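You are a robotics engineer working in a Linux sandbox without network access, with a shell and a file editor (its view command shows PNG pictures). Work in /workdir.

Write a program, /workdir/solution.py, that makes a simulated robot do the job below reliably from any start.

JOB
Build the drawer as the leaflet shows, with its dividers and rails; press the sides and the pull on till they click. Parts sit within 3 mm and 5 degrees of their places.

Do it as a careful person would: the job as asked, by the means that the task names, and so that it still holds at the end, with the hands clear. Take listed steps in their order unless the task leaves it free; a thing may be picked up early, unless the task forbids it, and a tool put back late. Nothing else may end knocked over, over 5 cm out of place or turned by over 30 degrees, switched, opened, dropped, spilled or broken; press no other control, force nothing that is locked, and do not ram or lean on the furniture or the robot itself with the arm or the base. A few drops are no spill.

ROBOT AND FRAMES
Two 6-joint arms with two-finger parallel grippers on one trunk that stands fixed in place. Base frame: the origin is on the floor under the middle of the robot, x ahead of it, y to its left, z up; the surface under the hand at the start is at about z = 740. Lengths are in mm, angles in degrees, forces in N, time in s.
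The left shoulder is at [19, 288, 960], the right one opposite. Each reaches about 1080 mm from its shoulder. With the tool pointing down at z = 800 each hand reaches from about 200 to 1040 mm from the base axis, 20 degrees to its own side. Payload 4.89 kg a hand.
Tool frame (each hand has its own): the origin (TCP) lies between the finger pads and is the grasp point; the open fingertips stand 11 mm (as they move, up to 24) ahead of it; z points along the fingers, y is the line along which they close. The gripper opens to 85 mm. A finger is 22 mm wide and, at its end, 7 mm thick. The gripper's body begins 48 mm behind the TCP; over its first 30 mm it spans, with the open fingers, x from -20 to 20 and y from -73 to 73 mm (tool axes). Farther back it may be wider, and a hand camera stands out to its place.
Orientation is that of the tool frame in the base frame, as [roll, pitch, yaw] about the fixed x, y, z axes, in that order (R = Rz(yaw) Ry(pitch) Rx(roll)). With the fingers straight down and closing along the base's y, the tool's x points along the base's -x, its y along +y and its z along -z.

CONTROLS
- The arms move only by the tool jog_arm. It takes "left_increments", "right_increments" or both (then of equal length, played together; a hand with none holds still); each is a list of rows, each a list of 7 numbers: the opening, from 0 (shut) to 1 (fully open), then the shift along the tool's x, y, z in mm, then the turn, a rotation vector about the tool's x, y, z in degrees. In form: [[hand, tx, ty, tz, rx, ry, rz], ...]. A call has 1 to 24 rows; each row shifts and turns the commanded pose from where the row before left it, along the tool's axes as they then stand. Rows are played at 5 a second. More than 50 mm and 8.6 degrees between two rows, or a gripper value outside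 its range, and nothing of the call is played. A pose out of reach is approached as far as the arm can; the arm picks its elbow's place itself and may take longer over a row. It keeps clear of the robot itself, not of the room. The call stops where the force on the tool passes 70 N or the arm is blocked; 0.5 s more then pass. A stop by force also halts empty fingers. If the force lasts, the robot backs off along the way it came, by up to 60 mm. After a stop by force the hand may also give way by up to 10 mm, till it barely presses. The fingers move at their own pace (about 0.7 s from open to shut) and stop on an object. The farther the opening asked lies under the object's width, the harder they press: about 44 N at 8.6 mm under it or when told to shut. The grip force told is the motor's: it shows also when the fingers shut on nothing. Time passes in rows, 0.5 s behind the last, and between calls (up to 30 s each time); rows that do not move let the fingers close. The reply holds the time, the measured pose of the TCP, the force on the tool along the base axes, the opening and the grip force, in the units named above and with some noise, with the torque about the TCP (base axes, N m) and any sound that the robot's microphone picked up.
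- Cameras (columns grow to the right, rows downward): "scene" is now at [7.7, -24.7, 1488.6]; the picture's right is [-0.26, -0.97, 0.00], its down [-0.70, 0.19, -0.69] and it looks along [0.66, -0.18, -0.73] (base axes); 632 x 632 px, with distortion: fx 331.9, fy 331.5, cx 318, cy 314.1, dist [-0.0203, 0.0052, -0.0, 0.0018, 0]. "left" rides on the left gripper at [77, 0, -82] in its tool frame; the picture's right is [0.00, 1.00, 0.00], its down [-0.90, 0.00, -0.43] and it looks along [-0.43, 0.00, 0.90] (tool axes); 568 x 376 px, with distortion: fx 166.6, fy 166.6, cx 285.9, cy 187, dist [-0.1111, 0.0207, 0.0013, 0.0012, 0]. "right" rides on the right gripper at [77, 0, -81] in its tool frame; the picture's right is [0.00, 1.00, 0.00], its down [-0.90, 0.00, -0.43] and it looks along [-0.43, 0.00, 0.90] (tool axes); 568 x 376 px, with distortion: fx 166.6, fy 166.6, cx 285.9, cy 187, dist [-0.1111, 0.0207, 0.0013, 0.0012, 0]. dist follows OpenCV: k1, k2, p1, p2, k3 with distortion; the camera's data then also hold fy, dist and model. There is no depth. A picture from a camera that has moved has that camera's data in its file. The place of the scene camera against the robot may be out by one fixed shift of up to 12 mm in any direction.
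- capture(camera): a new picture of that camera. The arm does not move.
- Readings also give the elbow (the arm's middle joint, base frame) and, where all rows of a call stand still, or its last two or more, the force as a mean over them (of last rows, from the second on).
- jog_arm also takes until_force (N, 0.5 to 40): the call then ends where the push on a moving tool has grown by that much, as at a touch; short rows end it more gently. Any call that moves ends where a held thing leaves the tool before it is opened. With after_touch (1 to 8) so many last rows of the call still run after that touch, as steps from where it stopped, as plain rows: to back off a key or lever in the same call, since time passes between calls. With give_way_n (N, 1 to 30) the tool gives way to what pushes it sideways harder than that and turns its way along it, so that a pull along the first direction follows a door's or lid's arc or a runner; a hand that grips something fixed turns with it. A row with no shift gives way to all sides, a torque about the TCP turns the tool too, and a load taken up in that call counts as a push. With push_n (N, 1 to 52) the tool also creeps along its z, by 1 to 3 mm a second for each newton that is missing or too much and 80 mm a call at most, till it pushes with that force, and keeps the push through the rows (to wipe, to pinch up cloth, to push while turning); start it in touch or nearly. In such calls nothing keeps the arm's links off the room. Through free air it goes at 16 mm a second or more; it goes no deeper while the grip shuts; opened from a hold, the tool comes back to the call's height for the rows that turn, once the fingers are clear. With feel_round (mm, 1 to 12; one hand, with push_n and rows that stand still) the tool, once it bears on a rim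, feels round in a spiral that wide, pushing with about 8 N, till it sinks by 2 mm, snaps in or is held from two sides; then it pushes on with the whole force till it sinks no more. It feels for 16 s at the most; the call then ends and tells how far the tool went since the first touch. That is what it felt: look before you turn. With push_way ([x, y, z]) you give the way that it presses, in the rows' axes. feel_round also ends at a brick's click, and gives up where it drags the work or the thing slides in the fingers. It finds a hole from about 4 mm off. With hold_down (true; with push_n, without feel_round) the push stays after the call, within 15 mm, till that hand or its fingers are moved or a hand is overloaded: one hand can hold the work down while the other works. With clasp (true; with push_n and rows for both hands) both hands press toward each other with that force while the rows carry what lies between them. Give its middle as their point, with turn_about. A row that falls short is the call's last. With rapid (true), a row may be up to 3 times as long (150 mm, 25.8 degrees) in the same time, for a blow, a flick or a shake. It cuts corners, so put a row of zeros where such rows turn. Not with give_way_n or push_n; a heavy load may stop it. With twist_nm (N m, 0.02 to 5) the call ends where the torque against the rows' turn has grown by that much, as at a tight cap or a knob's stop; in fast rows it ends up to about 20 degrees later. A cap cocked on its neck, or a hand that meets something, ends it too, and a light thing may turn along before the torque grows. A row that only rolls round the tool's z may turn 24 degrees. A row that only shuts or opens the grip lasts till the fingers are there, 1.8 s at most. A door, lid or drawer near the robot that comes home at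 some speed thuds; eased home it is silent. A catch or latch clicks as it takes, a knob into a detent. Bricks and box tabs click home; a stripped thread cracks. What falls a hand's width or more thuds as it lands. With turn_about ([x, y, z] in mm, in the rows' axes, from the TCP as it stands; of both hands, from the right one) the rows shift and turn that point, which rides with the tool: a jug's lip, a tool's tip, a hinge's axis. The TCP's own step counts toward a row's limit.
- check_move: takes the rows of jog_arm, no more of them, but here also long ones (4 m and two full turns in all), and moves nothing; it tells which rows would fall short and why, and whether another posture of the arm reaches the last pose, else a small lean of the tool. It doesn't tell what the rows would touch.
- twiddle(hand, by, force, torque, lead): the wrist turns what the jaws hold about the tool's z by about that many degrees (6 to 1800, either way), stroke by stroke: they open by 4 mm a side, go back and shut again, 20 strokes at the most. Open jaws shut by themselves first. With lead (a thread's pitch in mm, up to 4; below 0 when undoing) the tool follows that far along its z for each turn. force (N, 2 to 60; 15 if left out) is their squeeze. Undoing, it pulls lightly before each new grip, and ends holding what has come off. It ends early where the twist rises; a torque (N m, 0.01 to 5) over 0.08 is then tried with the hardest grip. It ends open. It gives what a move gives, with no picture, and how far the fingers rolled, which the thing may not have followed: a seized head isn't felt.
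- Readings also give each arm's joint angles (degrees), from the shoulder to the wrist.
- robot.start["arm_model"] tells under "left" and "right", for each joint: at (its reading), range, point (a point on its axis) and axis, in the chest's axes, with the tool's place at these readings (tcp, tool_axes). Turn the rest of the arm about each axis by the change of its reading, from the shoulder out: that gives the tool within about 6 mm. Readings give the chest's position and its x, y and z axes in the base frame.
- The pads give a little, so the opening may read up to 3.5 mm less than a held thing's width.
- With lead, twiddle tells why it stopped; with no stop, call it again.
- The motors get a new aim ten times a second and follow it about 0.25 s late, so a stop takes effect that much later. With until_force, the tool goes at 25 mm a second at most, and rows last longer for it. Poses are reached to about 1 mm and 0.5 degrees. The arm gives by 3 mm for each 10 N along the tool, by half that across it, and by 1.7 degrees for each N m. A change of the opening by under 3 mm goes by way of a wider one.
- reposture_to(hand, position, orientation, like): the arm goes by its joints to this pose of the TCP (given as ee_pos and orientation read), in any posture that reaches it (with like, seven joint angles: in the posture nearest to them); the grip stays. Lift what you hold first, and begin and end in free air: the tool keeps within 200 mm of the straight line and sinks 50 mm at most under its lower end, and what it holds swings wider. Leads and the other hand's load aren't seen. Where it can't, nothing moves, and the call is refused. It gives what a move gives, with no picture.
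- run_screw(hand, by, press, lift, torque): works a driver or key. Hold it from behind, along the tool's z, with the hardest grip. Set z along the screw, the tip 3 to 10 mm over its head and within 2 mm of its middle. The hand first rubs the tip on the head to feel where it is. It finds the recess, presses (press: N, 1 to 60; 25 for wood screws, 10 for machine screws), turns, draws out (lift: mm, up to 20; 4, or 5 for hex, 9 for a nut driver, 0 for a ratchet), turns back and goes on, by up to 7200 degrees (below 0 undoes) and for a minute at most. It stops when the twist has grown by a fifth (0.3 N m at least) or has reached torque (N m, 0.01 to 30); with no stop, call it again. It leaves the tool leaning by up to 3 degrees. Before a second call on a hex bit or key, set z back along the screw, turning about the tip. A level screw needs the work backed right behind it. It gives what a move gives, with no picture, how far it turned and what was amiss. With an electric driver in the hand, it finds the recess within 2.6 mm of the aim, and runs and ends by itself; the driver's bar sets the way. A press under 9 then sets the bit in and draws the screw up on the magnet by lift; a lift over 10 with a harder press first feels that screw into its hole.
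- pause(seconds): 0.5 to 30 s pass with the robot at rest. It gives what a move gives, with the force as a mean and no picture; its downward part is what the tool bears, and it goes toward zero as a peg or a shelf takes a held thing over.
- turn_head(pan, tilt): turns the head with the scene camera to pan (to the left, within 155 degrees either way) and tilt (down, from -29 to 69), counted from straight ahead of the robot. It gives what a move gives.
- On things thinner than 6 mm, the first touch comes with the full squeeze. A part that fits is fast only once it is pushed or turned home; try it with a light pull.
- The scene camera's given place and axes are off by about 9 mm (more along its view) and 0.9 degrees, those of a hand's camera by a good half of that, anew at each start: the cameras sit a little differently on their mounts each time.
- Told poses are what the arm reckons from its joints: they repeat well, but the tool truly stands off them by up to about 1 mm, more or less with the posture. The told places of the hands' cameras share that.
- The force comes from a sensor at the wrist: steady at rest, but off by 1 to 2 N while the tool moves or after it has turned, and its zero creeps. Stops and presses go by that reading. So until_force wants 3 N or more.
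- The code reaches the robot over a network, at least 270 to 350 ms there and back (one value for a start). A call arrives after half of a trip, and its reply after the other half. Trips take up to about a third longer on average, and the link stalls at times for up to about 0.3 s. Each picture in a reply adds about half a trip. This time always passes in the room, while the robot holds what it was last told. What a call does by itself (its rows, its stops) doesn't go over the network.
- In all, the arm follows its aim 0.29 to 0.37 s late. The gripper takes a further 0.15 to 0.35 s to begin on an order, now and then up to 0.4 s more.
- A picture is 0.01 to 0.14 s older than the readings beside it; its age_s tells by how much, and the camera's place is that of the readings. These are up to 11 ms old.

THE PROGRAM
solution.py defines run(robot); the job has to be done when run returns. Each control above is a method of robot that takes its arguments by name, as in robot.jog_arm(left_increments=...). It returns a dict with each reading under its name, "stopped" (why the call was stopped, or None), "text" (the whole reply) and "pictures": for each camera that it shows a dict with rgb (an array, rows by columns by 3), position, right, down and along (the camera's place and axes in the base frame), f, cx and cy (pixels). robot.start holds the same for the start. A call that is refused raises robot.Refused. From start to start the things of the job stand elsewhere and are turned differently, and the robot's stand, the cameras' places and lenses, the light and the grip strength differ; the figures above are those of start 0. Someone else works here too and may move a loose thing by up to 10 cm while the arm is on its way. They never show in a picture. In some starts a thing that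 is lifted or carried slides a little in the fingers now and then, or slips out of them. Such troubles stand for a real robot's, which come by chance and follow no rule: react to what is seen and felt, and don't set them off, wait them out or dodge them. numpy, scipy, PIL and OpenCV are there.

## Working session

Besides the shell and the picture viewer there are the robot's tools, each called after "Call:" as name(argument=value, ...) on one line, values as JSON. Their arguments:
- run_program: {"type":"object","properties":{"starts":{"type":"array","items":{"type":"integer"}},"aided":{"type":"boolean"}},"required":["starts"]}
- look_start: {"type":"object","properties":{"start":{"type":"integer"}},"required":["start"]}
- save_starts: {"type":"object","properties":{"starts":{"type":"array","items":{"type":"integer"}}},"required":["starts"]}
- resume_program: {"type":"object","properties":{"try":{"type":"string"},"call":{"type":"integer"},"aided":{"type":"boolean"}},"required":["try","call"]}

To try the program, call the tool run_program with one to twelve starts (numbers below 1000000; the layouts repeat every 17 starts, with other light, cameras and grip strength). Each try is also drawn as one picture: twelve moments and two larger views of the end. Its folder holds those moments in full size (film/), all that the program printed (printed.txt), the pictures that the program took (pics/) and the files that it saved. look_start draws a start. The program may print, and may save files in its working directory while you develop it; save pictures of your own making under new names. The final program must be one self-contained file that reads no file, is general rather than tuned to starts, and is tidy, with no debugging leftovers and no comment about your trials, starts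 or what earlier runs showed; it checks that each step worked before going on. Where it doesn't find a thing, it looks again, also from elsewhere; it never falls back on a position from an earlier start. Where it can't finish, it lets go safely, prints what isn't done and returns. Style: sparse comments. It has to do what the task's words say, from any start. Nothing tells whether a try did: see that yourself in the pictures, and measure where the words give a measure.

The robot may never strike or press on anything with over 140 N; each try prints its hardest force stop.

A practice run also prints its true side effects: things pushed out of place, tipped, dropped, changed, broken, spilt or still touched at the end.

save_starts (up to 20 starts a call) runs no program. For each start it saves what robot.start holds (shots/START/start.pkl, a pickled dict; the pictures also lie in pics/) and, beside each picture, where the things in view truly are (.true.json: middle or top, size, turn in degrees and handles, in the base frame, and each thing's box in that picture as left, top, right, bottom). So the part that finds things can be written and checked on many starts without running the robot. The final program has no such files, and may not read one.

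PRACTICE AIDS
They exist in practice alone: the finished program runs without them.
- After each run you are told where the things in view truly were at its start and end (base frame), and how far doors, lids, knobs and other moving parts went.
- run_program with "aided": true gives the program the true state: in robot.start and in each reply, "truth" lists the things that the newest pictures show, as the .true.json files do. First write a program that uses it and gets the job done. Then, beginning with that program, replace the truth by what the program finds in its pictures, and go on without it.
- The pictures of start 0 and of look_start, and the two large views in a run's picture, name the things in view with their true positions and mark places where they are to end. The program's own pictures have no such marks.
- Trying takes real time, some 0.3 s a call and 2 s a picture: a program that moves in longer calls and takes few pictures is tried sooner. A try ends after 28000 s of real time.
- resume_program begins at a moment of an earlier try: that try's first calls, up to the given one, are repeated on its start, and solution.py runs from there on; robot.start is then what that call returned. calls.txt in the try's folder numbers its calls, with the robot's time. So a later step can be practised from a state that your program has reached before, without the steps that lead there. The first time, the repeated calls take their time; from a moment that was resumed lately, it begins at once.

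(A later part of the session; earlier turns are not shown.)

View /workdir/view/a.png

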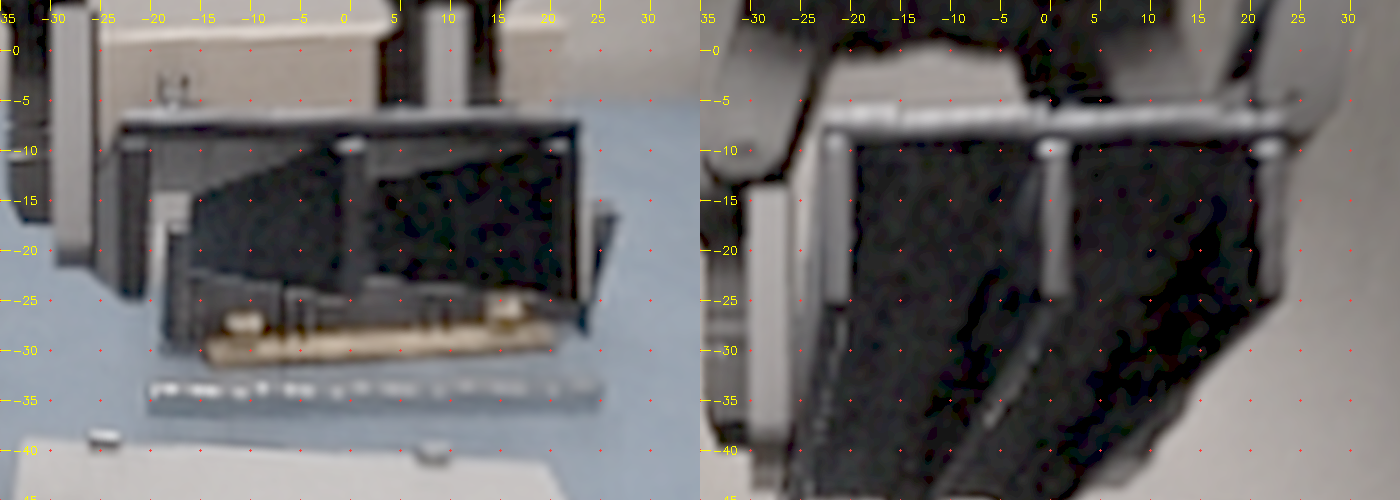

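```bash
cd /workdir && ls && ls dev dev/src runs && cat dev/mk.sh && cat dev/src/00_head.py dev/src/10_vision.py
```

```text
__pycache__
dev
pics
runs
shots
solution.py
start0
view
dev:
cal0.py
cam.py
ex1.py
ex2.py
ld.py
lg.sh
lib0.py
m1.py
mk.sh
src
t1.py
t2.py
t3.py
t4.py
t5.py
t6.py
trace.py
v0.py

dev/src:
00_head.py
10_vision.py
15_parts.py
20_arm.py
30_plan.py
40_job.py
90_dev.py

runs:
002_start2
003_start0
004_start0
005_start0
006_start0
007_start0
008_start0
009_start0
010_start0
010_start1
010_start2
010_start3
010_start4
010_start5
010_start6
010_start7
010_start8
011_start0
012_start0
013_start0
013_start3
013_start5
cd /workdir
if [ "$1" = final ]; then cat dev/src/[0-8]*.py > solution.py; else cat dev/src/[0-9]*.py > solution.py; fi
python3 -m py_compile solution.py && wc -l solution.py
"""Builds the drawer of the leaflet: sides, back, dividers, front, rails, pull."""
import functools
import itertools
from dataclasses import dataclass

import cv2
import numpy as np
from scipy.spatial.transform import Rotation

TABLE = 740.0
UP = np.array([0.0, 0.0, 1.0])
DOWN = np.diag([-1.0, 1.0, -1.0])


class Trouble(Exception):
    pass


def turn(degrees):
    return Rotation.from_rotvec(np.array(degrees, float), degrees=True).as_matrix()


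def turn_of(matrix):
    return Rotation.from_matrix(matrix).as_rotvec(degrees=True)


def wrap(degrees):
    return (degrees + 180.0) % 360.0 - 180.0


def unit(v):
    return v / np.linalg.norm(v, axis=-1, keepdims=True)


class Pose:
    def __init__(self, p=(0, 0, 0), R=np.eye(3)):
        self.p, self.R = np.array(p, float), R

    @staticmethod
    def flat(x, y, z, yaw):
        return Pose((x, y, z), turn((0, 0, yaw)))

    def __mul__(self, other):
        return Pose(self(other.p), self.R @ other.R)

    def __call__(self, points):
        return np.asarray(points, float) @ self.R.T + self.p

    def inv(self):
        return Pose(-self.p @ self.R, self.R.T)

    def shifted(self, by):
        return Pose(self.p + by, self.R)

    def raised(self, by):
        return self.shifted(UP * by)

    def toward(self, other, share):
        return Pose(self.p + share * (other.p - self.p), self.R @ turn(share * turn_of(self.R.T @ other.R)))

    @property
    def yaw(self):
        return float(np.degrees(np.arctan2(self.R[1, 0], self.R[0, 0])))




class Frame:
    """A pose that a fit may adjust, given in its parent: the room (None), a frame, or the hand that looks."""
    HAND = "hand"

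    def __init__(self, local, parent=None):
        self.local, self.parent = local, parent

    def chain(self, view=None):
        parent = view.hand if self.parent is Frame.HAND else self.parent
        links = parent.chain(view) if parent else []
        return links + [(self, links[-1][1] * self.local if links else self.local)]

    def seen(self, view=None):
        return self.chain(view)[-1][1]

    @property
    def pose(self):
        return self.seen()


class Shape:
    """Solid boxes, boxes cut out of them and flat marks, each as (x0, x1, y0, y1, z0, z1).

    The origin is the middle of the top face of the first box, x runs along its length."""

    def __init__(self, solids, cuts=(), marks=()):
        self.boxes = np.sort(np.array(solids, float).reshape(-1, 3, 2))
        self.size = np.diff(self.boxes[0]).ravel()
        cuts = np.sort(np.array(cuts, float).reshape(-1, 3, 2))
        marks = np.sort(np.array(marks, float).reshape(-1, 3, 2))
        samples = []
        for box in [*self.boxes, *cuts, *marks]:
            for axis in range(3):
                length = box[axis, 1] - box[axis, 0]
                if length < 3:
                    continue
                margin = min(3.0, length * 0.4)
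                spots = np.linspace(box[axis, 0] + margin, box[axis, 1] - margin, int(np.clip(length / 4, 3, 40)))
                i, j = (axis + 1) % 3, (axis + 2) % 3
                for a, b in itertools.product(set(box[i]), set(box[j])):
                    rows = np.zeros((len(spots), 4, 3))
                    rows[:, 0, axis], rows[:, 0, i], rows[:, 0, j] = spots, a, b
                    rows[:, 1, axis] = min(2.0, length * 0.2)
                    rows[:, 2, i], rows[:, 3, j] = box[i].sum() - 2 * a, box[j].sum() - 2 * b
                    samples.append(rows)
        samples = np.concatenate(samples)
        filled = lambda p: within(p, self.boxes) & ~within(p, cuts)
        a, b = (0.05 * np.sign(samples[:, k]) for k in (2, 3))
        quarters = sum(filled(samples[:, 0] + s * a + t * b).astype(int) for s in (1, -1) for t in (1, -1))
        samples = samples[(quarters % 2 == 1) | ~a.any(1) | ~b.any(1)]
        self.points, self.tangents, self.faces = samples[:, 0], samples[:, 1], samples[:, 2:]


def within(points, boxes, margin=0.0):
    p = points[:, None]
    return ((p > boxes[..., 0] - margin) & (p < boxes[..., 1] + margin)).all(2).any(1)


def hidden(points, eye, things, view):
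    """Tells for each point whether one of the things lies between it and the eye."""
    result = np.zeros(len(points), bool)
    for thing in things:
        back = thing.seen(view).inv()
        start = back(eye)
        rays = back(points) - start
        rays[np.abs(rays) < 1e-9] = 1e-9
        cuts = (thing.shape.boxes + [0.15, -0.15] - start[:, None]) / rays[:, None, :, None]
        enter, leave = cuts.min(3).max(2), cuts.max(3).min(2)
        result |= ((enter < leave) & (enter < 1) & (leave > 0)).any(1)
    return result


def sample(image, uv, method=cv2.INTER_LINEAR):
    flat = uv.reshape(-1, 2).astype("f4")
    padded = np.resize(flat, (-(-len(flat) // 1024) or 1, 1024, 2))
    values = cv2.remap(image, padded, None, method, borderMode=cv2.BORDER_REPLICATE)
    return values.reshape(-1, *image.shape[2:])[:len(flat)].reshape(uv.shape[:-1] + image.shape[2:])


class View:
    def __init__(self, picture, arm=None):
        told = told_pose(picture)
        self.hand = Frame(told * arm.mount.inv() if arm else told)
        self.tool = self.hand.local
        self.camera = arm.camera if arm else self.hand
        self.gap = arm.gap if arm else None
        self.focus = np.array([picture["f"], picture["fy"]])
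        self.centre = np.array([picture["cx"], picture["cy"]])
        self.dist = picture["dist"]
        self.rgb = cv2.GaussianBlur(picture["rgb"].astype("f4"), (0, 0), 0.6)
        self.log = np.log(self.rgb + 25)

    @property
    def pose(self):
        return self.camera.seen(self)

    def project(self, points):
        c = self.pose.inv()(points)
        depth = np.maximum(c[..., 2], 0.4 * np.linalg.norm(c, axis=-1) + 1e-6)
        x, y = c[..., 0] / depth, c[..., 1] / depth
        k1, k2, p1, p2, k3 = self.dist
        r = x * x + y * y
        s = 1 + r * (k1 + r * (k2 + r * k3))
        bent = np.stack([x * s + 2 * p1 * x * y + p2 * (r + 2 * x * x),
                         y * s + p1 * (r + 2 * y * y) + 2 * p2 * x * y], -1)
        return np.where((depth > c[..., 2])[..., None], -99.0, bent * self.focus + self.centre)

    def shows(self, uv):
        height, width = self.rgb.shape[:2]
        u, v = uv[..., 0], uv[..., 1]
        inside = (u > 3) & (u < width - 4) & (v > 3) & (v < height - 4)
        if self.gap is None:
            return inside
        off, low = np.abs(u - self.centre[0]), v - self.centre[1] - 10
        fingers = (low > 0) & (off < 0.75 * self.gap + 32 + 1.45 * low)
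        between = (off < 0.74 * self.gap - 8) & (low < 98)
        return inside & (between | ~fingers)

    def colours(self, points, things=()):
        uv = self.project(points)
        return sample(self.rgb, uv[self.shows(uv) & ~hidden(points, self.pose.p, things, self)])

    def outline(self, thing, things):
        """The thing's edge points that this view can tell apart, with their pixels and normals."""
        pose, shape, eye = thing.seen(self), thing.shape, self.pose.p
        points, tangents = pose(shape.points), shape.tangents @ pose.R.T
        uv = self.project(points)
        along = self.project(points + tangents) - uv
        normals = unit(along[:, ::-1] * [1, -1] + 1e-9)
        keep = self.shows(uv) & (np.linalg.norm(along, axis=1) > 0.25)
        for face, other in ((0, 1), (1, 0)):
            across = shape.faces[:, face] @ pose.R.T
            width = np.abs(((self.project(points + across / 20) - uv) * normals).sum(1)) * 20
            facing = ((shape.faces[:, other] @ pose.R.T) * (eye - points)).sum(1) < 0
            keep &= ~(facing & (width < 2.0))
        keep[keep] = ~hidden(points[keep], eye, {thing, *things}, self)
        return points[keep], uv[keep], along[keep], normals[keep]

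    def edges(self, uv, along, normals, reach):
        """Offset (pixels) and clearness of the likeliest edge across each point."""
        steps = np.arange(-np.ceil(reach) - 1, np.ceil(reach) + 1.1, 0.5)
        line = uv[:, None] + steps[:, None] * normals[:, None]
        profile = sum(sample(self.rgb, line + k * along[:, None], cv2.INTER_CUBIC) for k in (-1, 0, 1)) / 3
        slope = np.linalg.norm(profile[:, 2:] - profile[:, :-2], axis=2)
        before, peak, after = slope[:, :-2], slope[:, 1:-1], slope[:, 2:]
        offsets = steps[2:-2] + 0.25 * (before - after) / np.minimum(before - 2 * peak + after, -1e-6)
        noise = 3.0 + 0.03 * profile[:, 2:-2].mean(2) + 0.2 * slope.max(1, keepdims=True)
        clear = np.where((peak >= before) & (peak > after), peak ** 2 / (peak ** 2 + noise ** 2), 0.0)
        best = np.arange(len(uv)), np.argmax(clear / (1 + (1.5 * offsets / reach) ** 2), 1)
        return np.clip(offsets[best], -9, 9), clear[best]


def told_pose(picture):
    axes = np.stack([picture[name] for name in ("right", "down", "along")], 1)
    return Pose(picture["position"], Rotation.from_matrix(axes).as_matrix())


def fit(views, things, free, others=(), reaches=(3.0, 2.0, 1.5, 1.0), priors=None):
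    """Adjusts the free frames ({frame: six spreads in mm and degrees}) till the things' edges meet the pictures'."""
    frames = list(free)
    priors = {frame: (priors or {}).get(frame, frame.local) for frame in frames}
    stiffness = np.concatenate([1 / np.maximum(free[frame], 1e-3) ** 2 for frame in frames])
    for reach in reaches:
        found = []
        for view, thing in itertools.product(views, things):
            points, uv, along, normals = view.outline(thing, [*things, *others])
            if len(points):
                offsets, clear = view.edges(uv, along, normals, reach)
                found.append((view, thing, thing.seen(view).inv()(points), uv + offsets[:, None] * normals, normals, clear))
        for _ in range(3):
            drift = [priors[frame].inv() * frame.local for frame in frames]
            matrix = np.diag(stiffness)
            vector = -stiffness * np.concatenate([np.r_[d.p, turn_of(d.R)] for d in drift])
            for view, thing, local, edge, normals, clear in found:
                points = thing.seen(view)(local)
                moved = view.project(points[:, None] + np.vstack([np.zeros(3), 0.1 * np.eye(3)]))
                across = ((moved - edge[:, None]) * normals[:, None]).sum(2)
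                miss, slope = across[:, 0], (across[:, 1:] - across[:, :1]) / 0.1
                rows = np.zeros((len(points), 6 * len(frames)))
                for sign, links in ((1, thing.chain(view)), (-1, view.camera.chain(view))):
                    for frame, pose in links:
                        if frame in free:
                            k = 6 * frames.index(frame)
                            rows[:, k:k + 3] += sign * slope @ pose.R
                            rows[:, k + 3:k + 6] += sign * np.radians(np.cross(points - pose.p, slope)) @ pose.R
                weight = clear / (1 + (2.0 * miss / reach) ** 2) ** 2
                matrix += rows.T @ (rows * weight[:, None])
                vector -= rows.T @ (weight * miss)
            for frame, step in zip(frames, np.linalg.solve(matrix, vector).reshape(-1, 6)):
                frame.local = frame.local * Pose(step[:3], turn(step[3:]))


def agreement(views, thing, others=()):
    """For each visible edge point of the thing, how well the pictures bear it out (0 to 1)."""
    scores = [np.zeros(0)]
    for view in views:
        points, uv, along, normals = view.outline(thing, others)
        if len(points):
            offsets, clear = view.edges(uv, along, normals, 1.5)
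            scores.append(clear * np.exp(-0.5 * (offsets / 0.8) ** 2))
    return np.concatenate(scores)


def support(views, thing, others=()):
    scores = agreement(views, thing, others)
    return scores.sum() / (len(scores) + 10)


def edge_field(views, frame, xs, ys):
    """The edges that the views show on a plane, as double-angle vectors averaged over the views."""
    coarse = frame(np.stack([*np.meshgrid(xs[::4], ys[::4]), np.zeros((len(ys[::4]), len(xs[::4])))], -1))
    index = np.stack(np.meshgrid(np.arange(len(xs)), np.arange(len(ys))), -1).astype("f4") / 4
    spread = lambda values: cv2.remap(values.astype("f4"), index, None, cv2.INTER_LINEAR, borderMode=cv2.BORDER_REPLICATE)
    field, total = 0.0, 0.0
    for view in views:
        uv = view.project(coarse)
        shown = cv2.erode(view.shows(uv).astype("u1"), np.ones((3, 3)))
        weight = spread(shown * np.maximum(unit(view.pose.p - coarse)[..., 2], 0) ** 3)
        flat = cv2.remap(view.log, spread(uv), None, cv2.INTER_CUBIC)
        gx, gy = (cv2.Sobel(flat, cv2.CV_32F, *order, scale=0.125) for order in ((1, 0), (0, 1)))
        xx, yy, xy = (cv2.transform(a * b, np.ones((1, 3))) for a, b in ((gx, gx), (gy, gy), (gx, gy)))
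        field = field + weight * (xx - yy + 2j * xy) / (cv2.dilate(xx + yy, np.ones((3, 3))) + 0.002)
        total = total + weight
    return field / (total + 0.15 * total.max() + 1e-6)


def outlines(views, area, half, z, size, count, cell=2.0):
    """Poses of level rectangles of this size at height z that the views agree on, best first."""
    xs, ys = (np.arange(-h, h + 1, cell) for h in half)
    frame = Pose((*area.p[:2], z), area.R)
    field = edge_field(views, frame, xs, ys)
    best, best_yaw = np.full(field.shape, -1.0), np.zeros(field.shape)
    radius = int(np.hypot(size[0], size[1]) / 2 / cell) + 2
    x, y = np.meshgrid(*[np.arange(-radius, radius + 1, dtype="f4") * cell] * 2)
    for yaw in np.linspace(0, np.pi, int(1.6 * radius), endpoint=False):
        a = np.abs(x * np.cos(yaw) + y * np.sin(yaw)) - size[0] / 2
        b = np.abs(y * np.cos(yaw) - x * np.sin(yaw)) - size[1] / 2
        flanks, ends = np.maximum(1 - np.abs(b) / cell, 0) * (a < 0), np.maximum(1 - np.abs(a) / cell, 0) * (b < 0)
        kernel = 0.25 * ends / ends.sum() - 0.75 * flanks / flanks.sum()
        score = cv2.filter2D((field * np.exp(-2j * yaw)).real.astype("f4"), -1, kernel.astype("f4"),
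                             borderType=cv2.BORDER_CONSTANT)
        best_yaw[score > best] = yaw
        best = np.maximum(best, score)
    poses, grid = [], np.stack([*np.meshgrid(xs, ys), np.zeros(field.shape)], -1)
    for _ in range(count):
        row, column = np.unravel_index(best.argmax(), best.shape)
        local = Pose.flat(xs[column], ys[row], 0, np.degrees(best_yaw[row, column]))
        poses.append(frame * local)
        near = np.abs(local.inv()(grid))
        best[(near[..., 0] < 0.15 * size[0]) & (near[..., 1] < 6 + 0.15 * size[1])] = -1
    return poses
```

```bash
cd /workdir && cat dev/src/15_parts.py dev/src/20_arm.py
```

```text
def slab(length, width, height):
    return -length / 2, length / 2, -width / 2, width / 2, -height, 0


def around(x, half_x, y, half_y, z0, z1):
    return x - half_x, x + half_x, y - half_y, y + half_y, z0, z1


def row(xs, y=0.0, z=0.0):
    return np.array([(x, y, z) for x in xs], float)


def side_shape(inward):
    grooves = ((111.0, 13.0), (31.8, 9.0), (-51.9, 9.0), (-112.5, 5.0))
    ribs = [around(x + s * (width + 3) / 2, 1.5, inward * 10, 3, -75, -1.5) for x, width in grooves for s in (1, -1)]
    return Shape([slab(250, 14, 75), *ribs])


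def front_shape():
    brackets = [box for s in (1, -1) for box in (
        (s * 105.5, s * 120.5, 20.2, 24.2, -119.3, -44), (s * 85, s * 105.5, 9, 10.7, -109.5, -44),
        (s * 105.5, s * 108.5, 9, 20.2, -109.5, -44), around(s * 100.3, 8.6, 14.2, 5.2, -37.3, -19.5))]
    return Shape([slab(300, 18, 134), *brackets], [around(x, 5.6, 14.2, 5.2, -34, -19.5) for x in (-100.3, 100.3)])


@dataclass(eq=False)
class Kind:
    """patches: points, each set with its colour against the bottom's grey (brightness, redness, blueness).
    mark: how far from the middle the first edge across the top lies. slack: how far off centre it may be held."""
    name: str
    shape: Shape
    patches: list
    mark: float = 0.0
    slack: float = 0.0
    either_way: bool = False
    flat: bool = False

    @property
    def tops(self):
        return [TABLE + self.shape.size[2] + floor for floor in ((0,) if self.flat else (RACK_FLOOR, 0))]


RACK_FLOOR = 9.0
MIDDLE = row((-60, -25, 0, 25, 60))
STEEL, BLUE = (0.58, 0, 0.04), (0.62, -0.22, 0.15)
BENCH = Kind("table", Shape([slab(1200, 680, 25)]), [])
BOTTOM = Kind("bottom", Shape([slab(270, 250, 16), *(around(x, 2, y, 8, 0, 12) for x in (-128, 128) for y in (-88, 70))]),
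              [(row((-30, -20, 20, 30), -104), (0.86, -0.5, -0.3)), (MIDDLE, (1, 0, 0))], flat=True)
LEFT = Kind("left side", side_shape(-1), [(MIDDLE, STEEL), (row((-97, -78)), (0.38, 1.0, 0.05))], 60, 20)
RIGHT = Kind("right side", side_shape(1), [(MIDDLE, STEEL), (row((-97, -78)), (0.62, -0.31, 0.41))], 60, 20)
BACK = Kind("back", Shape([slab(241, 12, 100)], [around(x, 5.6, -3, 3, -14, 0) for x in (-100.3, 100.3)]),
            [(MIDDLE, (1.27, 0, 0))], 120.5, 40)
CROSS = Kind("cross divider", Shape([slab(241, 8, 60)], [around(x, 4.5, 0, 4, -30, 0) for x in (-40.3, 40.3)]),
             [(MIDDLE, (0.81, 0.24, -0.37))], 120.5, 70, either_way=True)
LONG = Kind("long divider", Shape([slab(228, 8, 60)], [around(x, 4.5, 0, 4, -60, -30) for x in (-41.8, 41.8)]),
            [(MIDDLE, (1.05, 0.08, -0.17))], 114, 70, either_way=True)
FRONT = Kind("front", front_shape(), [(MIDDLE, (0.97, 0.07, -0.09))], 108, 20)
RAIL = Kind("rail", Shape([slab(237, 10, 18)]),
            [(MIDDLE, (0.73, 0, 0)), (MIDDLE + (0, 16, -18), BLUE), (MIDDLE + (0, -16, -18), BLUE)], 118.5, 50,
            either_way=True, flat=True)
PULL = Kind("pull", Shape([slab(120, 46, 19)]), [(row((-40, 0, 40)), (0.2, 0.05, 0))], 60, 0, flat=True)
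PARTS = FRONT, BACK, LEFT, RIGHT, CROSS, LONG, PULL, RAIL
HALF_TURN = Pose.flat(0, 0, 0, 180)


@dataclass(eq=False)
class Step:
    """place: from the middle of the bottom's top, y toward the back. entry: how far above it the part first can touch."""
    kind: Kind
    place: Pose
    entry: float
    clicks: bool = False


LEAFLET = [
    Step(LEFT, Pose.flat(-128, 0, 75, 90), 12, True),
    Step(RIGHT, Pose.flat(128, 0, 75, 90), 12, True),
    Step(BACK, Pose.flat(0, 111, 100, 0), 75),
    Step(CROSS, Pose.flat(0, 31.8, 60, 0), 75),
    Step(CROSS, Pose.flat(0, -51.9, 60, 0), 75),
    Step(LONG, Pose.flat(-40.3, -10, 60, 90), 100),
    Step(LONG, Pose.flat(40.3, -10, 60, 90), 100),
    Step(FRONT, Pose.flat(0, -134.6, 120, 0), 89),
    Step(RAIL, Pose.flat(-100.3, -7, 104, 90), 34),
    Step(RAIL, Pose.flat(100.3, -7, 104, 90), 34),
    Step(PULL, Pose.flat(0, -145.7, 122.5, 0), 17, True),
]


class Thing(Frame):
    def __init__(self, kind, local):
        super().__init__(local)
        self.kind, self.shape = kind, kind.shape


def likeness(views, thing, others, grey, unseen=0.5):
    """How well the thing's colours suit its kind, from 0 to 1."""
    scores = []
    for points, (bright, red, blue) in thing.kind.patches:
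        seen = np.concatenate([view.colours(thing.seen(view)(points), others) for view in views])
        if not len(seen):
            scores.append(unseen)
            continue
        r, g, b = np.log((np.median(seen, 0) + 4) / grey)
        light = g - np.log(bright)
        hue = np.hypot(r - g - red, b - g - blue) / (0.11 + 0.18 * np.hypot(red, blue))
        scores.append(np.exp(-0.5 * (hue ** 2 + max(light / 0.5, -light / 1.2) ** 2)))
    return min(scores)


def overlap(thing, others, margin=1.0):
    """Tells whether the thing's footprint runs into another's."""
    for a, b in [pair for other in others for pair in ((thing, other), (other, thing))]:
        points = (b.pose.inv() * a.pose)(a.shape.points)
        if (np.abs(points[:, :2]) < b.shape.size[:2] / 2 - margin).all(1).any():
            return True
    return False


def find(kind, count, views, area, half, known, grey):
    """The things of this kind that the views show in the area, apart from the known ones."""
    found = []
    for z in kind.tops:
        for pose in outlines(views, area, half, z, kind.shape.size, 6 + 2 * count):
            ways = [Thing(kind, pose * Pose.flat(0, 0, 0, yaw)) for yaw in ((0,) if kind.either_way else (0, 180))]
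            ways = [thing for thing in ways if not overlap(thing, known) and likeness(views, thing, known, grey) > 0.15]
            for thing in ways:
                fit(views, [thing], {thing: (5, 5, 0, 0, 0, 2)}, known, reaches=(2.0, 1.2))
            if ways:
                thing = max(ways, key=lambda thing: (agreement(views, thing, known) - 0.3).sum())
                found.append((support(views, thing, known) * likeness(views, thing, known, grey) ** 0.3, thing))
    things = []
    for score, thing in sorted(found, key=lambda pair: -pair[0]):
        if score > 0.33 and len(things) < count and not overlap(thing, things):
            things.append(thing)
    return things
def aimed(p, yaw, lean=(0, 0)):
    """A tool pose pointing down, turned by yaw, its tip swung toward lean (degrees along x and y)."""
    return Pose(p, turn((lean[1], -lean[0], 0)) @ turn((0, 0, yaw)) @ DOWN)


def yaw_and_lean(pose):
    z = pose.R[:, 2]
    side = np.hypot(z[0], z[1])
    lean = z[:2] * np.degrees(np.arctan2(side, -z[2])) / max(side, 1e-9)
    return Pose(R=turn((-lean[1], lean[0], 0)) @ pose.R @ DOWN).yaw, lean


class Arm:
    def __init__(self, robot, side):
        self.robot, self.side = robot, side
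        start = robot.start
        model = start["arm_model"][side]
        point = np.array(model["point"]) + start["chest position"]
        hinge = np.array(model["axis"][1])
        in_plane = lambda v: np.linalg.norm(v - hinge * (v @ hinge))
        self.base = point[0]
        self.stretch = in_plane(point[3] - point[1]) + in_plane(point[4] - point[3])
        self.offset = (point[6] - point[0]) @ hinge
        self.wrist = np.hypot(*(point[6] - point[5])[:2])
        self.hand = point[5][2] - model["tcp"][2] - start["chest position"][2]
        self.opening, self.bench = 1.0, None
        self.read(start)
        self.mount = self.pose.inv() * told_pose(start["pictures"][side])
        self.camera = Frame(self.mount, Frame.HAND)
        self.aim = self.pose

    def read(self, reply):
        get = lambda name: reply[f"{self.side}_{name}"]
        self.reply = reply
        self.pose = Pose(get("ee_pos"), Rotation.from_euler("xyz", get("orientation"), degrees=True).as_matrix())
        self.force = np.array(get("force"), float)
        self.torque = np.array(get("wrist_torque"), float)
        self.gap = get("finger_gap")

    def posture(self, pose):
        """Reach to spare (mm), bearing of the arm's plane, roll of the last joint and the forearm's end."""
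        z = pose.R[:, 2]
        w = pose.p - self.hand * z - self.base
        bearing = np.arctan2(w[1], w[0]) - np.arcsin(np.clip(self.offset / np.hypot(w[0], w[1]), -1, 1))
        hinge = np.array([-np.sin(bearing), np.cos(bearing), 0.0])
        out = unit(np.cross(z, hinge))
        forearm = w - self.offset * hinge - self.wrist * out
        roll = np.degrees(np.arctan2(-out @ pose.R[:, 1], -out @ pose.R[:, 0]))
        return self.stretch - np.linalg.norm(forearm), np.degrees(bearing), roll, self.base + forearm

    def room(self, pose):
        """How far the arm stays from the wall at the table's right end."""
        if self.bench is None:
            return np.inf
        points = np.array([self.posture(pose)[3], pose((0, 0, -self.hand)), pose((0, 0, -70)), pose(self.mount.p)])
        return (self.bench.pose.inv()(points)[:, 0] - (70, 60, 75, 35)).min() + BENCH.shape.size[0] / 2 + 20

    def strain(self, pose):
        """Grows as the pose nears the end of the reach, the wrist's stop or the wall; infinite beyond them."""
        spare, _, roll, _ = self.posture(pose)
        room = self.room(pose)
        if spare < 8 or abs(roll) > 172 or room < 0 or np.hypot(*(pose.p - self.base)[:2]) < 280:
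            return np.inf
        return 10 / spare + 2 / (173 - abs(roll)) + 10 / (room + 3)

    def drawn_in(self, pose, spare=20.0):
        """The pose shifted as little as it takes to be within reach and off the wall."""
        for _ in range(12):
            short, tight = spare - self.posture(pose)[0], 25 - self.room(pose)
            if short > 0:
                pose = pose.shifted(unit((self.base - pose.p) * [1, 1, 0]) * (short + 0.5))
            elif tight > 0:
                pose = pose.shifted(self.bench.pose.R[:, 0] * (tight + 0.5))
        return pose

    def leaned(self, pose, spare=8.0):
        """The pose leaned as little as it takes to be within reach."""
        axis = np.cross(unit((pose.p - self.base) * [1, 1, 0]), UP)
        for _ in range(50):
            if self.posture(pose)[0] >= spare:
                break
            pose = Pose(pose.p, turn(axis) @ pose.R)
        return pose

    def unwound(self, pose):
        yaw, lean = yaw_and_lean(pose)
        _, bearing, roll, _ = self.posture(pose)
        return np.r_[pose.p, bearing + roll + wrap(yaw - bearing - roll), lean]

    def route(self, goals, step):
        """Poses from here through the goals, turning the way the wrist's stops allow."""
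        poses, here = [], self.aim
        for goal in goals:
            a, b = self.unwound(here), self.unwound(goal)
            angle = abs(b[3] - a[3]) + np.linalg.norm(b[4:] - a[4:])
            n = int(max(1, np.ceil(np.linalg.norm(b[:3] - a[:3]) / step), np.ceil(angle / 7.5)))
            for k in range(1, n):
                v = a + (b - a) * k / n
                poses.append(self.leaned(aimed(v[:3], v[3], v[4:]), 4.0))
            poses.append(goal)
            here = goal
        return poses

    def play(self, poses, **options):
        """Plays the poses as rows; tells whether the arm got through them unstopped."""
        rows, here = [], self.aim
        for pose in poses:
            n = int(np.ceil(max(np.linalg.norm(pose.p - here.p) / 48, np.linalg.norm(turn_of(here.R.T @ pose.R)) / 8.4, 1)))
            between = [here.toward(pose, k / n) for k in range(1, n)]
            for there in between + [pose]:
                step = here.inv() * there
                rows.append(([float(v) for v in (self.opening, *step.p, *turn_of(step.R))], there))
                here = there
        for i in range(0, len(rows), 24):
            batch = rows[i:i + 24]
            self.read(self.robot.jog_arm(**{f"{self.side}_increments": [r for r, _ in batch]}, **options))
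            if self.reply["stopped"] or "out of reach" in self.reply["text"]:
                self.aim = self.pose
                return False
            self.aim = batch[-1][1]
        return True

    def go(self, *goals, step=40.0):
        for _ in range(2):
            done = self.play(self.route(goals, step) + [goals[-1]])
            self.aim = self.pose
            if self.reply["stopped"]:
                raise Trouble(f"the {self.side} arm was stopped: {self.reply['stopped']}")
            if done and np.linalg.norm(self.pose.p - goals[-1].p) < 5:
                return
            goals = goals[-1:]
        raise Trouble(f"the {self.side} arm does not get to {goals[-1].p.round()}")

    def travel(self, goal, height):
        """Up to the height if need be, across, and down to the goal."""
        ends = [self.leaned(pose.raised(height - pose.p[2])) if pose.p[2] < height - 2 else None for pose in (self.aim, goal)]
        self.go(*[pose for pose in ends if pose], goal)

    def feel(self, goal, force, step=4.0):
        """Moves straight to the goal unless the hand meets this force; tells whether it got there."""
        here = self.aim
        n = int(np.ceil(np.linalg.norm(goal.p - here.p) / step)) or 1
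        return self.play([here.toward(goal, k / n) for k in range(1, n + 1)], until_force=force)

    def grip(self, gap, rows=5):
        self.opening = float(np.clip(gap / 85.0, 0, 1))
        self.play([self.aim] * rows)

    def park(self):
        self.travel(aimed((self.base[0] + 310, self.base[1], TABLE + 330), 0), TABLE + 260)

    def look(self):
        view = View(self.robot.capture(camera=self.side)["pictures"][self.side], self)
        self.aim = self.pose = view.tool
        return view

    def look_from(self, eye, yaw, lean=(0, 0)):
        pose = aimed((0, 0, 0), yaw, lean)
        self.travel(self.drawn_in(pose.shifted(eye - pose(self.mount.p))), TABLE + 190)
        return self.look()
```

```bash
cd /workdir && cat dev/src/30_plan.py dev/src/40_job.py dev/src/90_dev.py dev/trace.py
```

```text
@functools.cache
def gripper_points(gap):
    """Points filling the hand, its fingers and its camera, in the tool's frame."""
    boxes = [around(83, 17, 0, 17, -114, -80), around(0, 42, 0, 42, -100, -80), around(0, 20, 0, 24, -80, -48)]
    levels = -88, -66, -22, -15, 12, 24
    widths = 68, max(66, gap / 2 + 31), gap / 2 + 30, gap / 2 + 13, gap / 2 + 13, gap / 2 + 8
    for z, side in itertools.product({*levels, *range(-84, 24, 4)}, (1, -1)):
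        half_x = 11 if z > -15 else 19
        boxes.append((-half_x, half_x, side * gap / 2, side * np.interp(z, levels, widths), z, z))
    spots = lambda a, b: np.linspace(a, b, int(np.ceil(abs(b - a) / 8)) + 1)
    grids = [np.meshgrid(*[spots(*ends) for ends in np.reshape(box, (3, 2))]) for box in boxes]
    return np.concatenate([np.stack(grid, -1).reshape(-1, 3) for grid in grids])


def touches(points, things, margin):
    return any(within(thing.pose.inv()(points), thing.shape.boxes, margin).any() for thing in things)


def squared(pose):
    """A part's pose in the tool's frame as the shut pads leave it: centred between them and flat against them."""
    x, y = unit(pose.R[:, 0] * [1, 0, 1]), np.array([0.0, np.sign(pose.R[1, 1]), 0.0])
    return Pose(pose.p * [1, 0, 1], np.stack([x, y, np.cross(x, y)], 1))


@dataclass(eq=False)
class Hold:
    """grip: the tool in the part's frame. place: where the part goes, in the drawer."""
    arm: Arm
    thing: Thing
    grip: Pose
    place: Pose
    gap: float


def grips(kind, mount):
    """Ways to take a part of this kind as (cost, the tool in the part's frame, opening), the handiest first."""
    width, height = kind.shape.size[1:]
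    leans = 0, 8, -8, 16, -16, 24, -24, 32, -32
    result = []
    for way, offset, pitch, roll, (depth, play, tight) in itertools.product(
            (0, 180), np.arange(-kind.slack, kind.slack + 1, 10), leans, leans[:5] if kind.flat else (0,),
            ((20, 20, 0.0), (14, 16, 1.0), (9, 13, 2.5))):
        grip = Pose((offset, 0, -depth), turn((roll, 0, 0)) @ turn((0, pitch, 0)) @ turn((0, 0, way)) @ DOWN) * Pose((0, 0, -12))
        if kind.flat:
            grip = grip.raised(3 - height - grip(gripper_points(width + play))[:, 2].min())
        x, _, z = grip.inv()((kind.mark * (1 if way else -1), 0, 0)) - mount.p
        blind = np.degrees(np.arctan2(x, z)) > 20
        cost = 2.0 * abs(offset) / (kind.slack + 1) + 0.12 * abs(pitch) + 0.4 * abs(roll) + 3 * blind + tight
        result.append((cost, grip, width + play))
    return sorted(result, key=lambda way: way[0])


def plan(step, things, arms, drawer, others):
    """The handiest hold by which an arm can both take one of the things and set it in its place."""
    kind, best = step.kind, (np.inf, None)
    places = [step.place, step.place * HALF_TURN] if kind.either_way else [step.place]
    for cost, grip, gap in grips(kind, arms[0].mount):
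        if cost >= best[0]:
            break
        held = squared(grip.inv()).inv()
        shut, fingers = held(gripper_points(kind.shape.size[1] + 1)), gripper_points(gap)
        if within(shut, kind.shape.boxes[:1]).any() or within(shut, kind.shape.boxes[1:], 3).any():
            continue
        for arm, thing, place in itertools.product(arms, things, places):
            take, put = thing.pose * grip, drawer.pose * place * held
            total = cost + sum(arm.strain(pose) for pose in (take, take.raised(50), put, put.raised(step.entry + 30)))
            around_it = [other for other in others if other is not thing]
            if total < best[0] and not touches(take(fingers), around_it, 3) and not touches(put(fingers), around_it, 3):
                best = total, Hold(arm, thing, grip, place, gap)
    return best[1]


LEVEL = (10, 10, 0, 0, 0, 3)
SWAY = (0.4, 0.4, 0.6, 0.06, 0.06, 0.06)


class Job:
    def __init__(self, robot):
        self.robot = robot
        self.arms = [Arm(robot, side) for side in ("left", "right")]
        self.active = self.bench = self.drawer = self.grey = None
        self.loose, self.built = [], []
        self.todo = list(LEAFLET)

    @property
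    def assembly(self):
        return [self.drawer, *self.built]

    @property
    def standing(self):
        return self.assembly + [thing for thing in self.loose if thing.parent is None]

    def height(self, hanging=25):
        """Where the hand travels so that what hangs below it clears everything."""
        return max(thing.pose.p[2] for thing in self.standing) + hanging + 25

    def use(self, arm):
        if self.active not in (None, arm):
            self.active.park()
        self.active = arm

    def shade(self, views, bottom):
        spots = bottom.pose([(x, y, 0) for x in (-80, 0, 80) for y in (-70, -10, 70)])
        seen = np.concatenate([view.colours(spots, self.built) for view in views])
        return np.median(seen, 0) + 4 if len(seen) else np.full(3, 150.0)

    def find_bottom(self, views, area, half, cell):
        for pose in outlines(views[:1], area, half, BOTTOM.tops[0], BOTTOM.shape.size, 12, cell):
            ways = [Thing(BOTTOM, pose * Pose.flat(0, 0, 0, yaw)) for yaw in (0, 90, 180, 270)]
            scores = [likeness(views, thing, [], self.shade(views, thing), 0.0) for thing in ways]
            if max(scores) > 0.15:
                return ways[np.argmax(scores)]
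        return None

    def overview(self):
        for arm in self.arms:
            arm.park()
        view = View(self.robot.capture(camera="scene")["pictures"]["scene"])
        ahead = view.pose.p + view.pose.R[:, 2] * (TABLE - view.pose.p[2]) / view.pose.R[2, 2]
        pose = outlines([view], Pose(ahead), (800, 800), TABLE, BENCH.shape.size, 1, 14.0)[0]
        self.bench = Thing(BENCH, pose if pose.R[:, 1] @ pose.p < 0 else pose * HALF_TURN)
        fit([view], [self.bench], {self.bench: LEVEL}, reaches=(6, 4, 3))
        for arm in self.arms:
            arm.bench = self.bench
        self.drawer = self.find_bottom([view], self.bench.pose, (500, 340), 5.0)
        if not self.drawer:
            raise Trouble("the drawer's bottom is nowhere to be seen")

    def calibrate(self, arm):
        """Finds how the hand's camera truly sits, from views of the bottom at several turns of the wrist."""
        middle = self.drawer.pose.p
        bearing = arm.posture(aimed(middle, 0))[1]
        axes = turn((0, 0, bearing))
        views = [arm.look_from(middle + axes @ offset, bearing + roll, axes[:2, 0] * lean) for offset, roll, lean in (
            ((-30, 0, 340), 0, 0), ((0, 60, 255), -100, 0), ((30, -70, 370), -140, 0), ((-130, 0, 295), 0, 22),
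            ((0, -60, 265), 100, 0), ((-40, 70, 370), 140, 0))]
        bottom = self.find_bottom(views, self.drawer.pose, (230, 230), 3.0)
        if not bottom:
            raise Trouble("the drawer's bottom is not where it was seen")
        fit(views, [bottom], {bottom: LEVEL, arm.camera: (4, 4, 6, 0.5, 0.5, 0.5)}, reaches=(9, 6, 4, 3, 2, 1.5, 1))
        if min(support([view], bottom) for view in views) < 0.45:
            raise Trouble("the views of the bottom disagree")
        self.drawer.local, self.grey = bottom.local, self.shade(views, bottom)
        return views

    def survey(self, first=False):
        views = []
        for arm, side in zip(self.arms, (1, -1)):
            self.use(arm)
            arm.opening = 1.0
            if first:
                views += self.calibrate(arm)
            for along, depth, height in ((130, -60, 350), (260, 230, 370), (440, 130, 380), (330, 0, 330)):
                views.append(arm.look_from(self.bench.pose((side * along, depth, height)), self.bench.pose.yaw - 90))
        self.loose = []
        for kind in PARTS:
            count = sum(step.kind is kind for step in self.todo)
            if count:
                self.loose += find(kind, count, views, self.bench.pose, (600, 340), self.standing, self.grey)

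    def still_there(self, thing, views, fresh, least):
        others = [other for other in self.standing if other is not thing]
        before = thing.pose
        fit(views, [thing], {thing: (4, 4, 0, 0, 0, 1.5)}, others, reaches=(4, 2.5, 1.5, 1))
        return np.linalg.norm(thing.pose.p - before.p) < 8 and max(support([view], thing, others) for view in fresh) > least

    def take(self, hold):
        """Grips the part and lifts it; tells whether it was where it had been seen."""
        arm, thing = hold.arm, hold.thing
        self.use(arm)
        arm.opening = 1.0
        yaw = yaw_and_lean(thing.pose * hold.grip)[0]
        eyes = [thing.pose.p + turn((0, 0, yaw)) @ (-40, aside, 250) for aside in (-110, 110)]
        views = [arm.look_from(eye, yaw) for eye in sorted(eyes, key=lambda eye: np.linalg.norm(eye - arm.aim.p))]
        if not self.still_there(thing, views, views, 0.38):
            return False
        arm.opening = hold.gap / 85
        arm.travel((thing.pose * hold.grip).raised(50), self.height())
        views.append(arm.look())
        if not self.still_there(thing, views, views[-1:], 0.15):
            return False
        above = arm.aim
        if not arm.feel(thing.pose * hold.grip, 10):
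            arm.go(above)
            return False
        arm.grip(0, 7)
        if abs(arm.gap - thing.shape.size[1] + 1) > 3.5:
            arm.grip(hold.gap)
            arm.go(above)
            return False
        thing.local, thing.parent = squared(arm.pose.inv() * thing.pose), Frame.HAND
        arm.go(arm.aim.raised(48), step=12)
        return True

    def line_up(self, hold, views):
        """Looks, and gives the pose of the tool at which the held part sits in its place."""
        arm, thing = hold.arm, hold.thing
        views.append(arm.look())
        sways = {view.hand: SWAY for view in views}
        priors = {view.hand: view.tool for view in views}
        fit(views, self.assembly, {self.drawer: LEVEL, **sways}, [thing], reaches=(4, 2.5, 1.5, 1), priors=priors)
        fit(views[-1:], [thing], {thing: (1.5, 0.6, 0.7, 0.1, 0.3, 0.3)}, reaches=(4, 2.5, 1.5, 1))
        return views[-1].tool * views[-1].hand.local.inv() * self.drawer.pose * hold.place * thing.local.inv()

    def set_in(self, step, hold):
        arm, thing = hold.arm, hold.thing
        seat = self.drawer.pose * hold.place * thing.local.inv()
        height = self.height(thing.shape.size[2])
        aside = hold.place.p * [1, 1, 0] @ self.drawer.pose.R.T
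        aside = seat.R[:, 1] * -np.sign(seat.R[:, 1] @ aside + 1e-6) * 50
        arm.travel(arm.leaned(seat.shifted(aside + UP * max(height - seat.p[2], step.entry + 50))), height)
        views = []
        seat = self.line_up(hold, views)
        for lift in (step.entry + 25, step.entry + 7):
            arm.travel(seat.raised(lift), 0 if len(views) > 1 else arm.aim.p[2])
            seat = self.line_up(hold, views)
        for shift in ((0, 0), (0.7, 0), (-0.7, 0), (0, 1), (0, -1), (1.4, 0), (-1.4, 0)):
            goal = seat.shifted((self.drawer.pose * hold.place).R @ (*shift, 0))
            arm.play([goal.raised(step.entry + 4)])
            arm.feel(goal.raised(-3), 12, 2.5)
            if arm.pose.p[2] - seat.p[2] < 4:
                break
            arm.go(arm.aim.raised(seat.p[2] + step.entry + 7 - arm.aim.p[2]), step=10)
            seat = self.line_up(hold, views[:1])
        else:
            raise Trouble(f"the {thing.kind.name} does not go in")
        for force in (20, 20, 15) if step.clicks else ():
            arm.feel(arm.aim.raised(-10), force, 1.0)
            if "click" in arm.reply["text"]:
                break
        arm.go(arm.aim.raised(0.1))
        arm.grip(hold.gap)
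        thing.parent, thing.local = self.drawer, hold.place
        self.loose.remove(thing)
        self.built.append(thing)
        arm.go(arm.aim.raised(50), step=17)
        arm.look()

    def build(self, step):
        for attempt in range(2):
            if attempt:
                self.survey()
            things = [thing for thing in self.loose if thing.kind is step.kind]
            hold = plan(step, things, self.arms, self.drawer, self.standing)
            if hold and self.take(hold):
                return self.set_in(step, hold)
        raise Trouble(f"the {step.kind.name} could not be taken")

    def work(self):
        self.overview()
        self.survey(first=True)
        while self.todo:
            self.build(self.todo[0])
            self.todo.pop(0)
        self.active.park()


def run(robot):
    job = Job(robot)
    try:
        job.work()
    except Trouble as trouble:
        print(trouble)


# ---- development logging ----
import pickle, time, traceback, os
np.set_printoptions(suppress=True, precision=2, linewidth=200)
LOG = open('log.txt', 'w'); SHOTS = []; STATE = {'tag': '', 'job': None, 'calls': 0}
def note(*a): print(*a, file=LOG, flush=True)
def six(P): return np.r_[P.p, turn_of(P.R)]
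def xyw(P): return np.r_[P.p, P.yaw].round(1)
class Spy:
    def __init__(s, r): s.r = r; s.start = r.start; s.Refused = r.Refused
    def __getattr__(s, name):
        def call(**k):
            t0 = time.time(); r = getattr(s.r, name)(**k); STATE['calls'] += 1; STATE[name] = STATE.get(name, 0) + time.time() - t0
            if name == 'capture': STATE['pic'] = dict(r['pictures'][k['camera']], side=k['camera'], truth=r.get('truth'), call=STATE['calls'])
            elif name == 'jog_arm':
                h = 'left' if 'left_increments' in k else 'right'; rows = k[h + '_increments']
                extra = [l for l in r['text'].split('\n') if not l.startswith(('left_', 'right_', 'chest', 'head pan', 'time_s'))]
                opts = {a: b for a, b in k.items() if not a.endswith('increments')}
                if opts or r['stopped'] or any(w in r['text'] for w in ('click', 'thud', 'sound', 'reach', 'slid', 'slip')):
                    note('   jog', STATE['calls'], h[0], len(rows), opts, np.array(r[h + '_ee_pos']), 'F', np.array(r[h + '_force']), 'T', np.array(r[h + '_wrist_torque']), 'gap', r[h + '_finger_gap'], ' / '.join(extra)[:260])
            return r
        return call
_vi = View.__init__
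def _view(s, picture, arm=None):
    _vi(s, picture, arm); j = STATE['job']; s.n = len(SHOTS)
    SHOTS.append(dict(STATE['pic'], gap=s.gap, tag=STATE['tag'], mount=arm and (arm.mount.p, arm.mount.R), camera=arm and (arm.camera.local.p, arm.camera.local.R),
                      things=[(t.kind.name, 'hand' if t.parent is Frame.HAND else 'drawer' if t.parent else None, t.local.p, t.local.R) for t in ([j.drawer] if j.drawer else []) + j.built + j.loose]))
View.__init__ = _view
def traced(cls, name, after):
    f = getattr(cls, name)
    def g(*a, **k):
        t0 = time.time(); old = STATE['tag']; STATE['tag'] = name
        try: r = f(*a, **k)
        except Trouble as e: note(name, 'TROUBLE', e); raise
        finally: STATE['tag'] = old
        after(r, time.time() - t0, *a, **k); return r
    setattr(cls, name, g)
exec(open('/workdir/dev/trace.py').read())
_run = run
def run(robot):
    _ji = Job.__init__
    def ji(s, r): STATE['job'] = s; _ji(s, r)
    Job.__init__ = ji; t0 = time.time()
    try: _run(Spy(robot))
    except Exception: note(traceback.format_exc()); print('CRASH', traceback.format_exc()[-600:])
    note('END', STATE['calls'], 'calls', len(SHOTS), 'shots', round(time.time() - t0), 's', 'jog %.0f capture %.0f' % (STATE['jog_arm'], STATE['capture'])); pickle.dump(SHOTS, open('shots.pkl', 'wb'))
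traced(Job,'overview',lambda r,t,j: note('overview bench',xyw(j.bench.pose),'bottom',xyw(j.drawer.pose),'%.0fs'%t))
traced(Job,'calibrate',lambda r,t,j,a: note('calib',a.side,six(a.mount.inv()*a.camera.local),xyw(j.drawer.pose),np.array([support([v],j.drawer) for v in r]),'%.0fs'%t))
traced(Job,'survey',lambda r,t,j,*a,**k: note('survey','; '.join('%s %s'%(x.kind.name,xyw(x.pose).round().astype(int)) for x in j.loose),'%.0fs'%t))
traced(Job,'still_there',lambda r,t,j,x,V,*a: note('  there',r,'#%d'%V[-1].n,xyw(x.pose),np.array([support([v],x,[o for o in j.standing if o is not x]) for v in V]),'like %.2f'%likeness(V,x,[o for o in j.standing if o is not x],j.grey)))
traced(Job,'take',lambda r,t,j,h: note('take',h.thing.kind.name,r,h.arm.side,'grip',h.grip.p,yaw_and_lean(h.grip),'gap',h.gap,h.arm.gap,'held',six(Pose(R=DOWN)*h.thing.local),'F',h.arm.force,'call',STATE['calls'],'%.0fs'%t))
traced(Job,'line_up',lambda r,t,j,h,V: note('  line #%d'%V[-1].n,'drawer',xyw(j.drawer.pose),'s %.2f %.2f'%(support(V[-1:],j.drawer,[h.thing,*j.built]),support(V[-1:],h.thing)),'held',six(Pose(R=DOWN)*h.thing.local),'sway',six(V[-1].tool.inv()*V[-1].hand.local)[:3],'off',six(r.inv()*V[-1].tool),'seat z %.1f'%r.p[2]))
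traced(Job,'set_in',lambda r,t,j,s,h: note('set',s.kind.name,r,'call',STATE['calls'],'%.0fs'%t))
```

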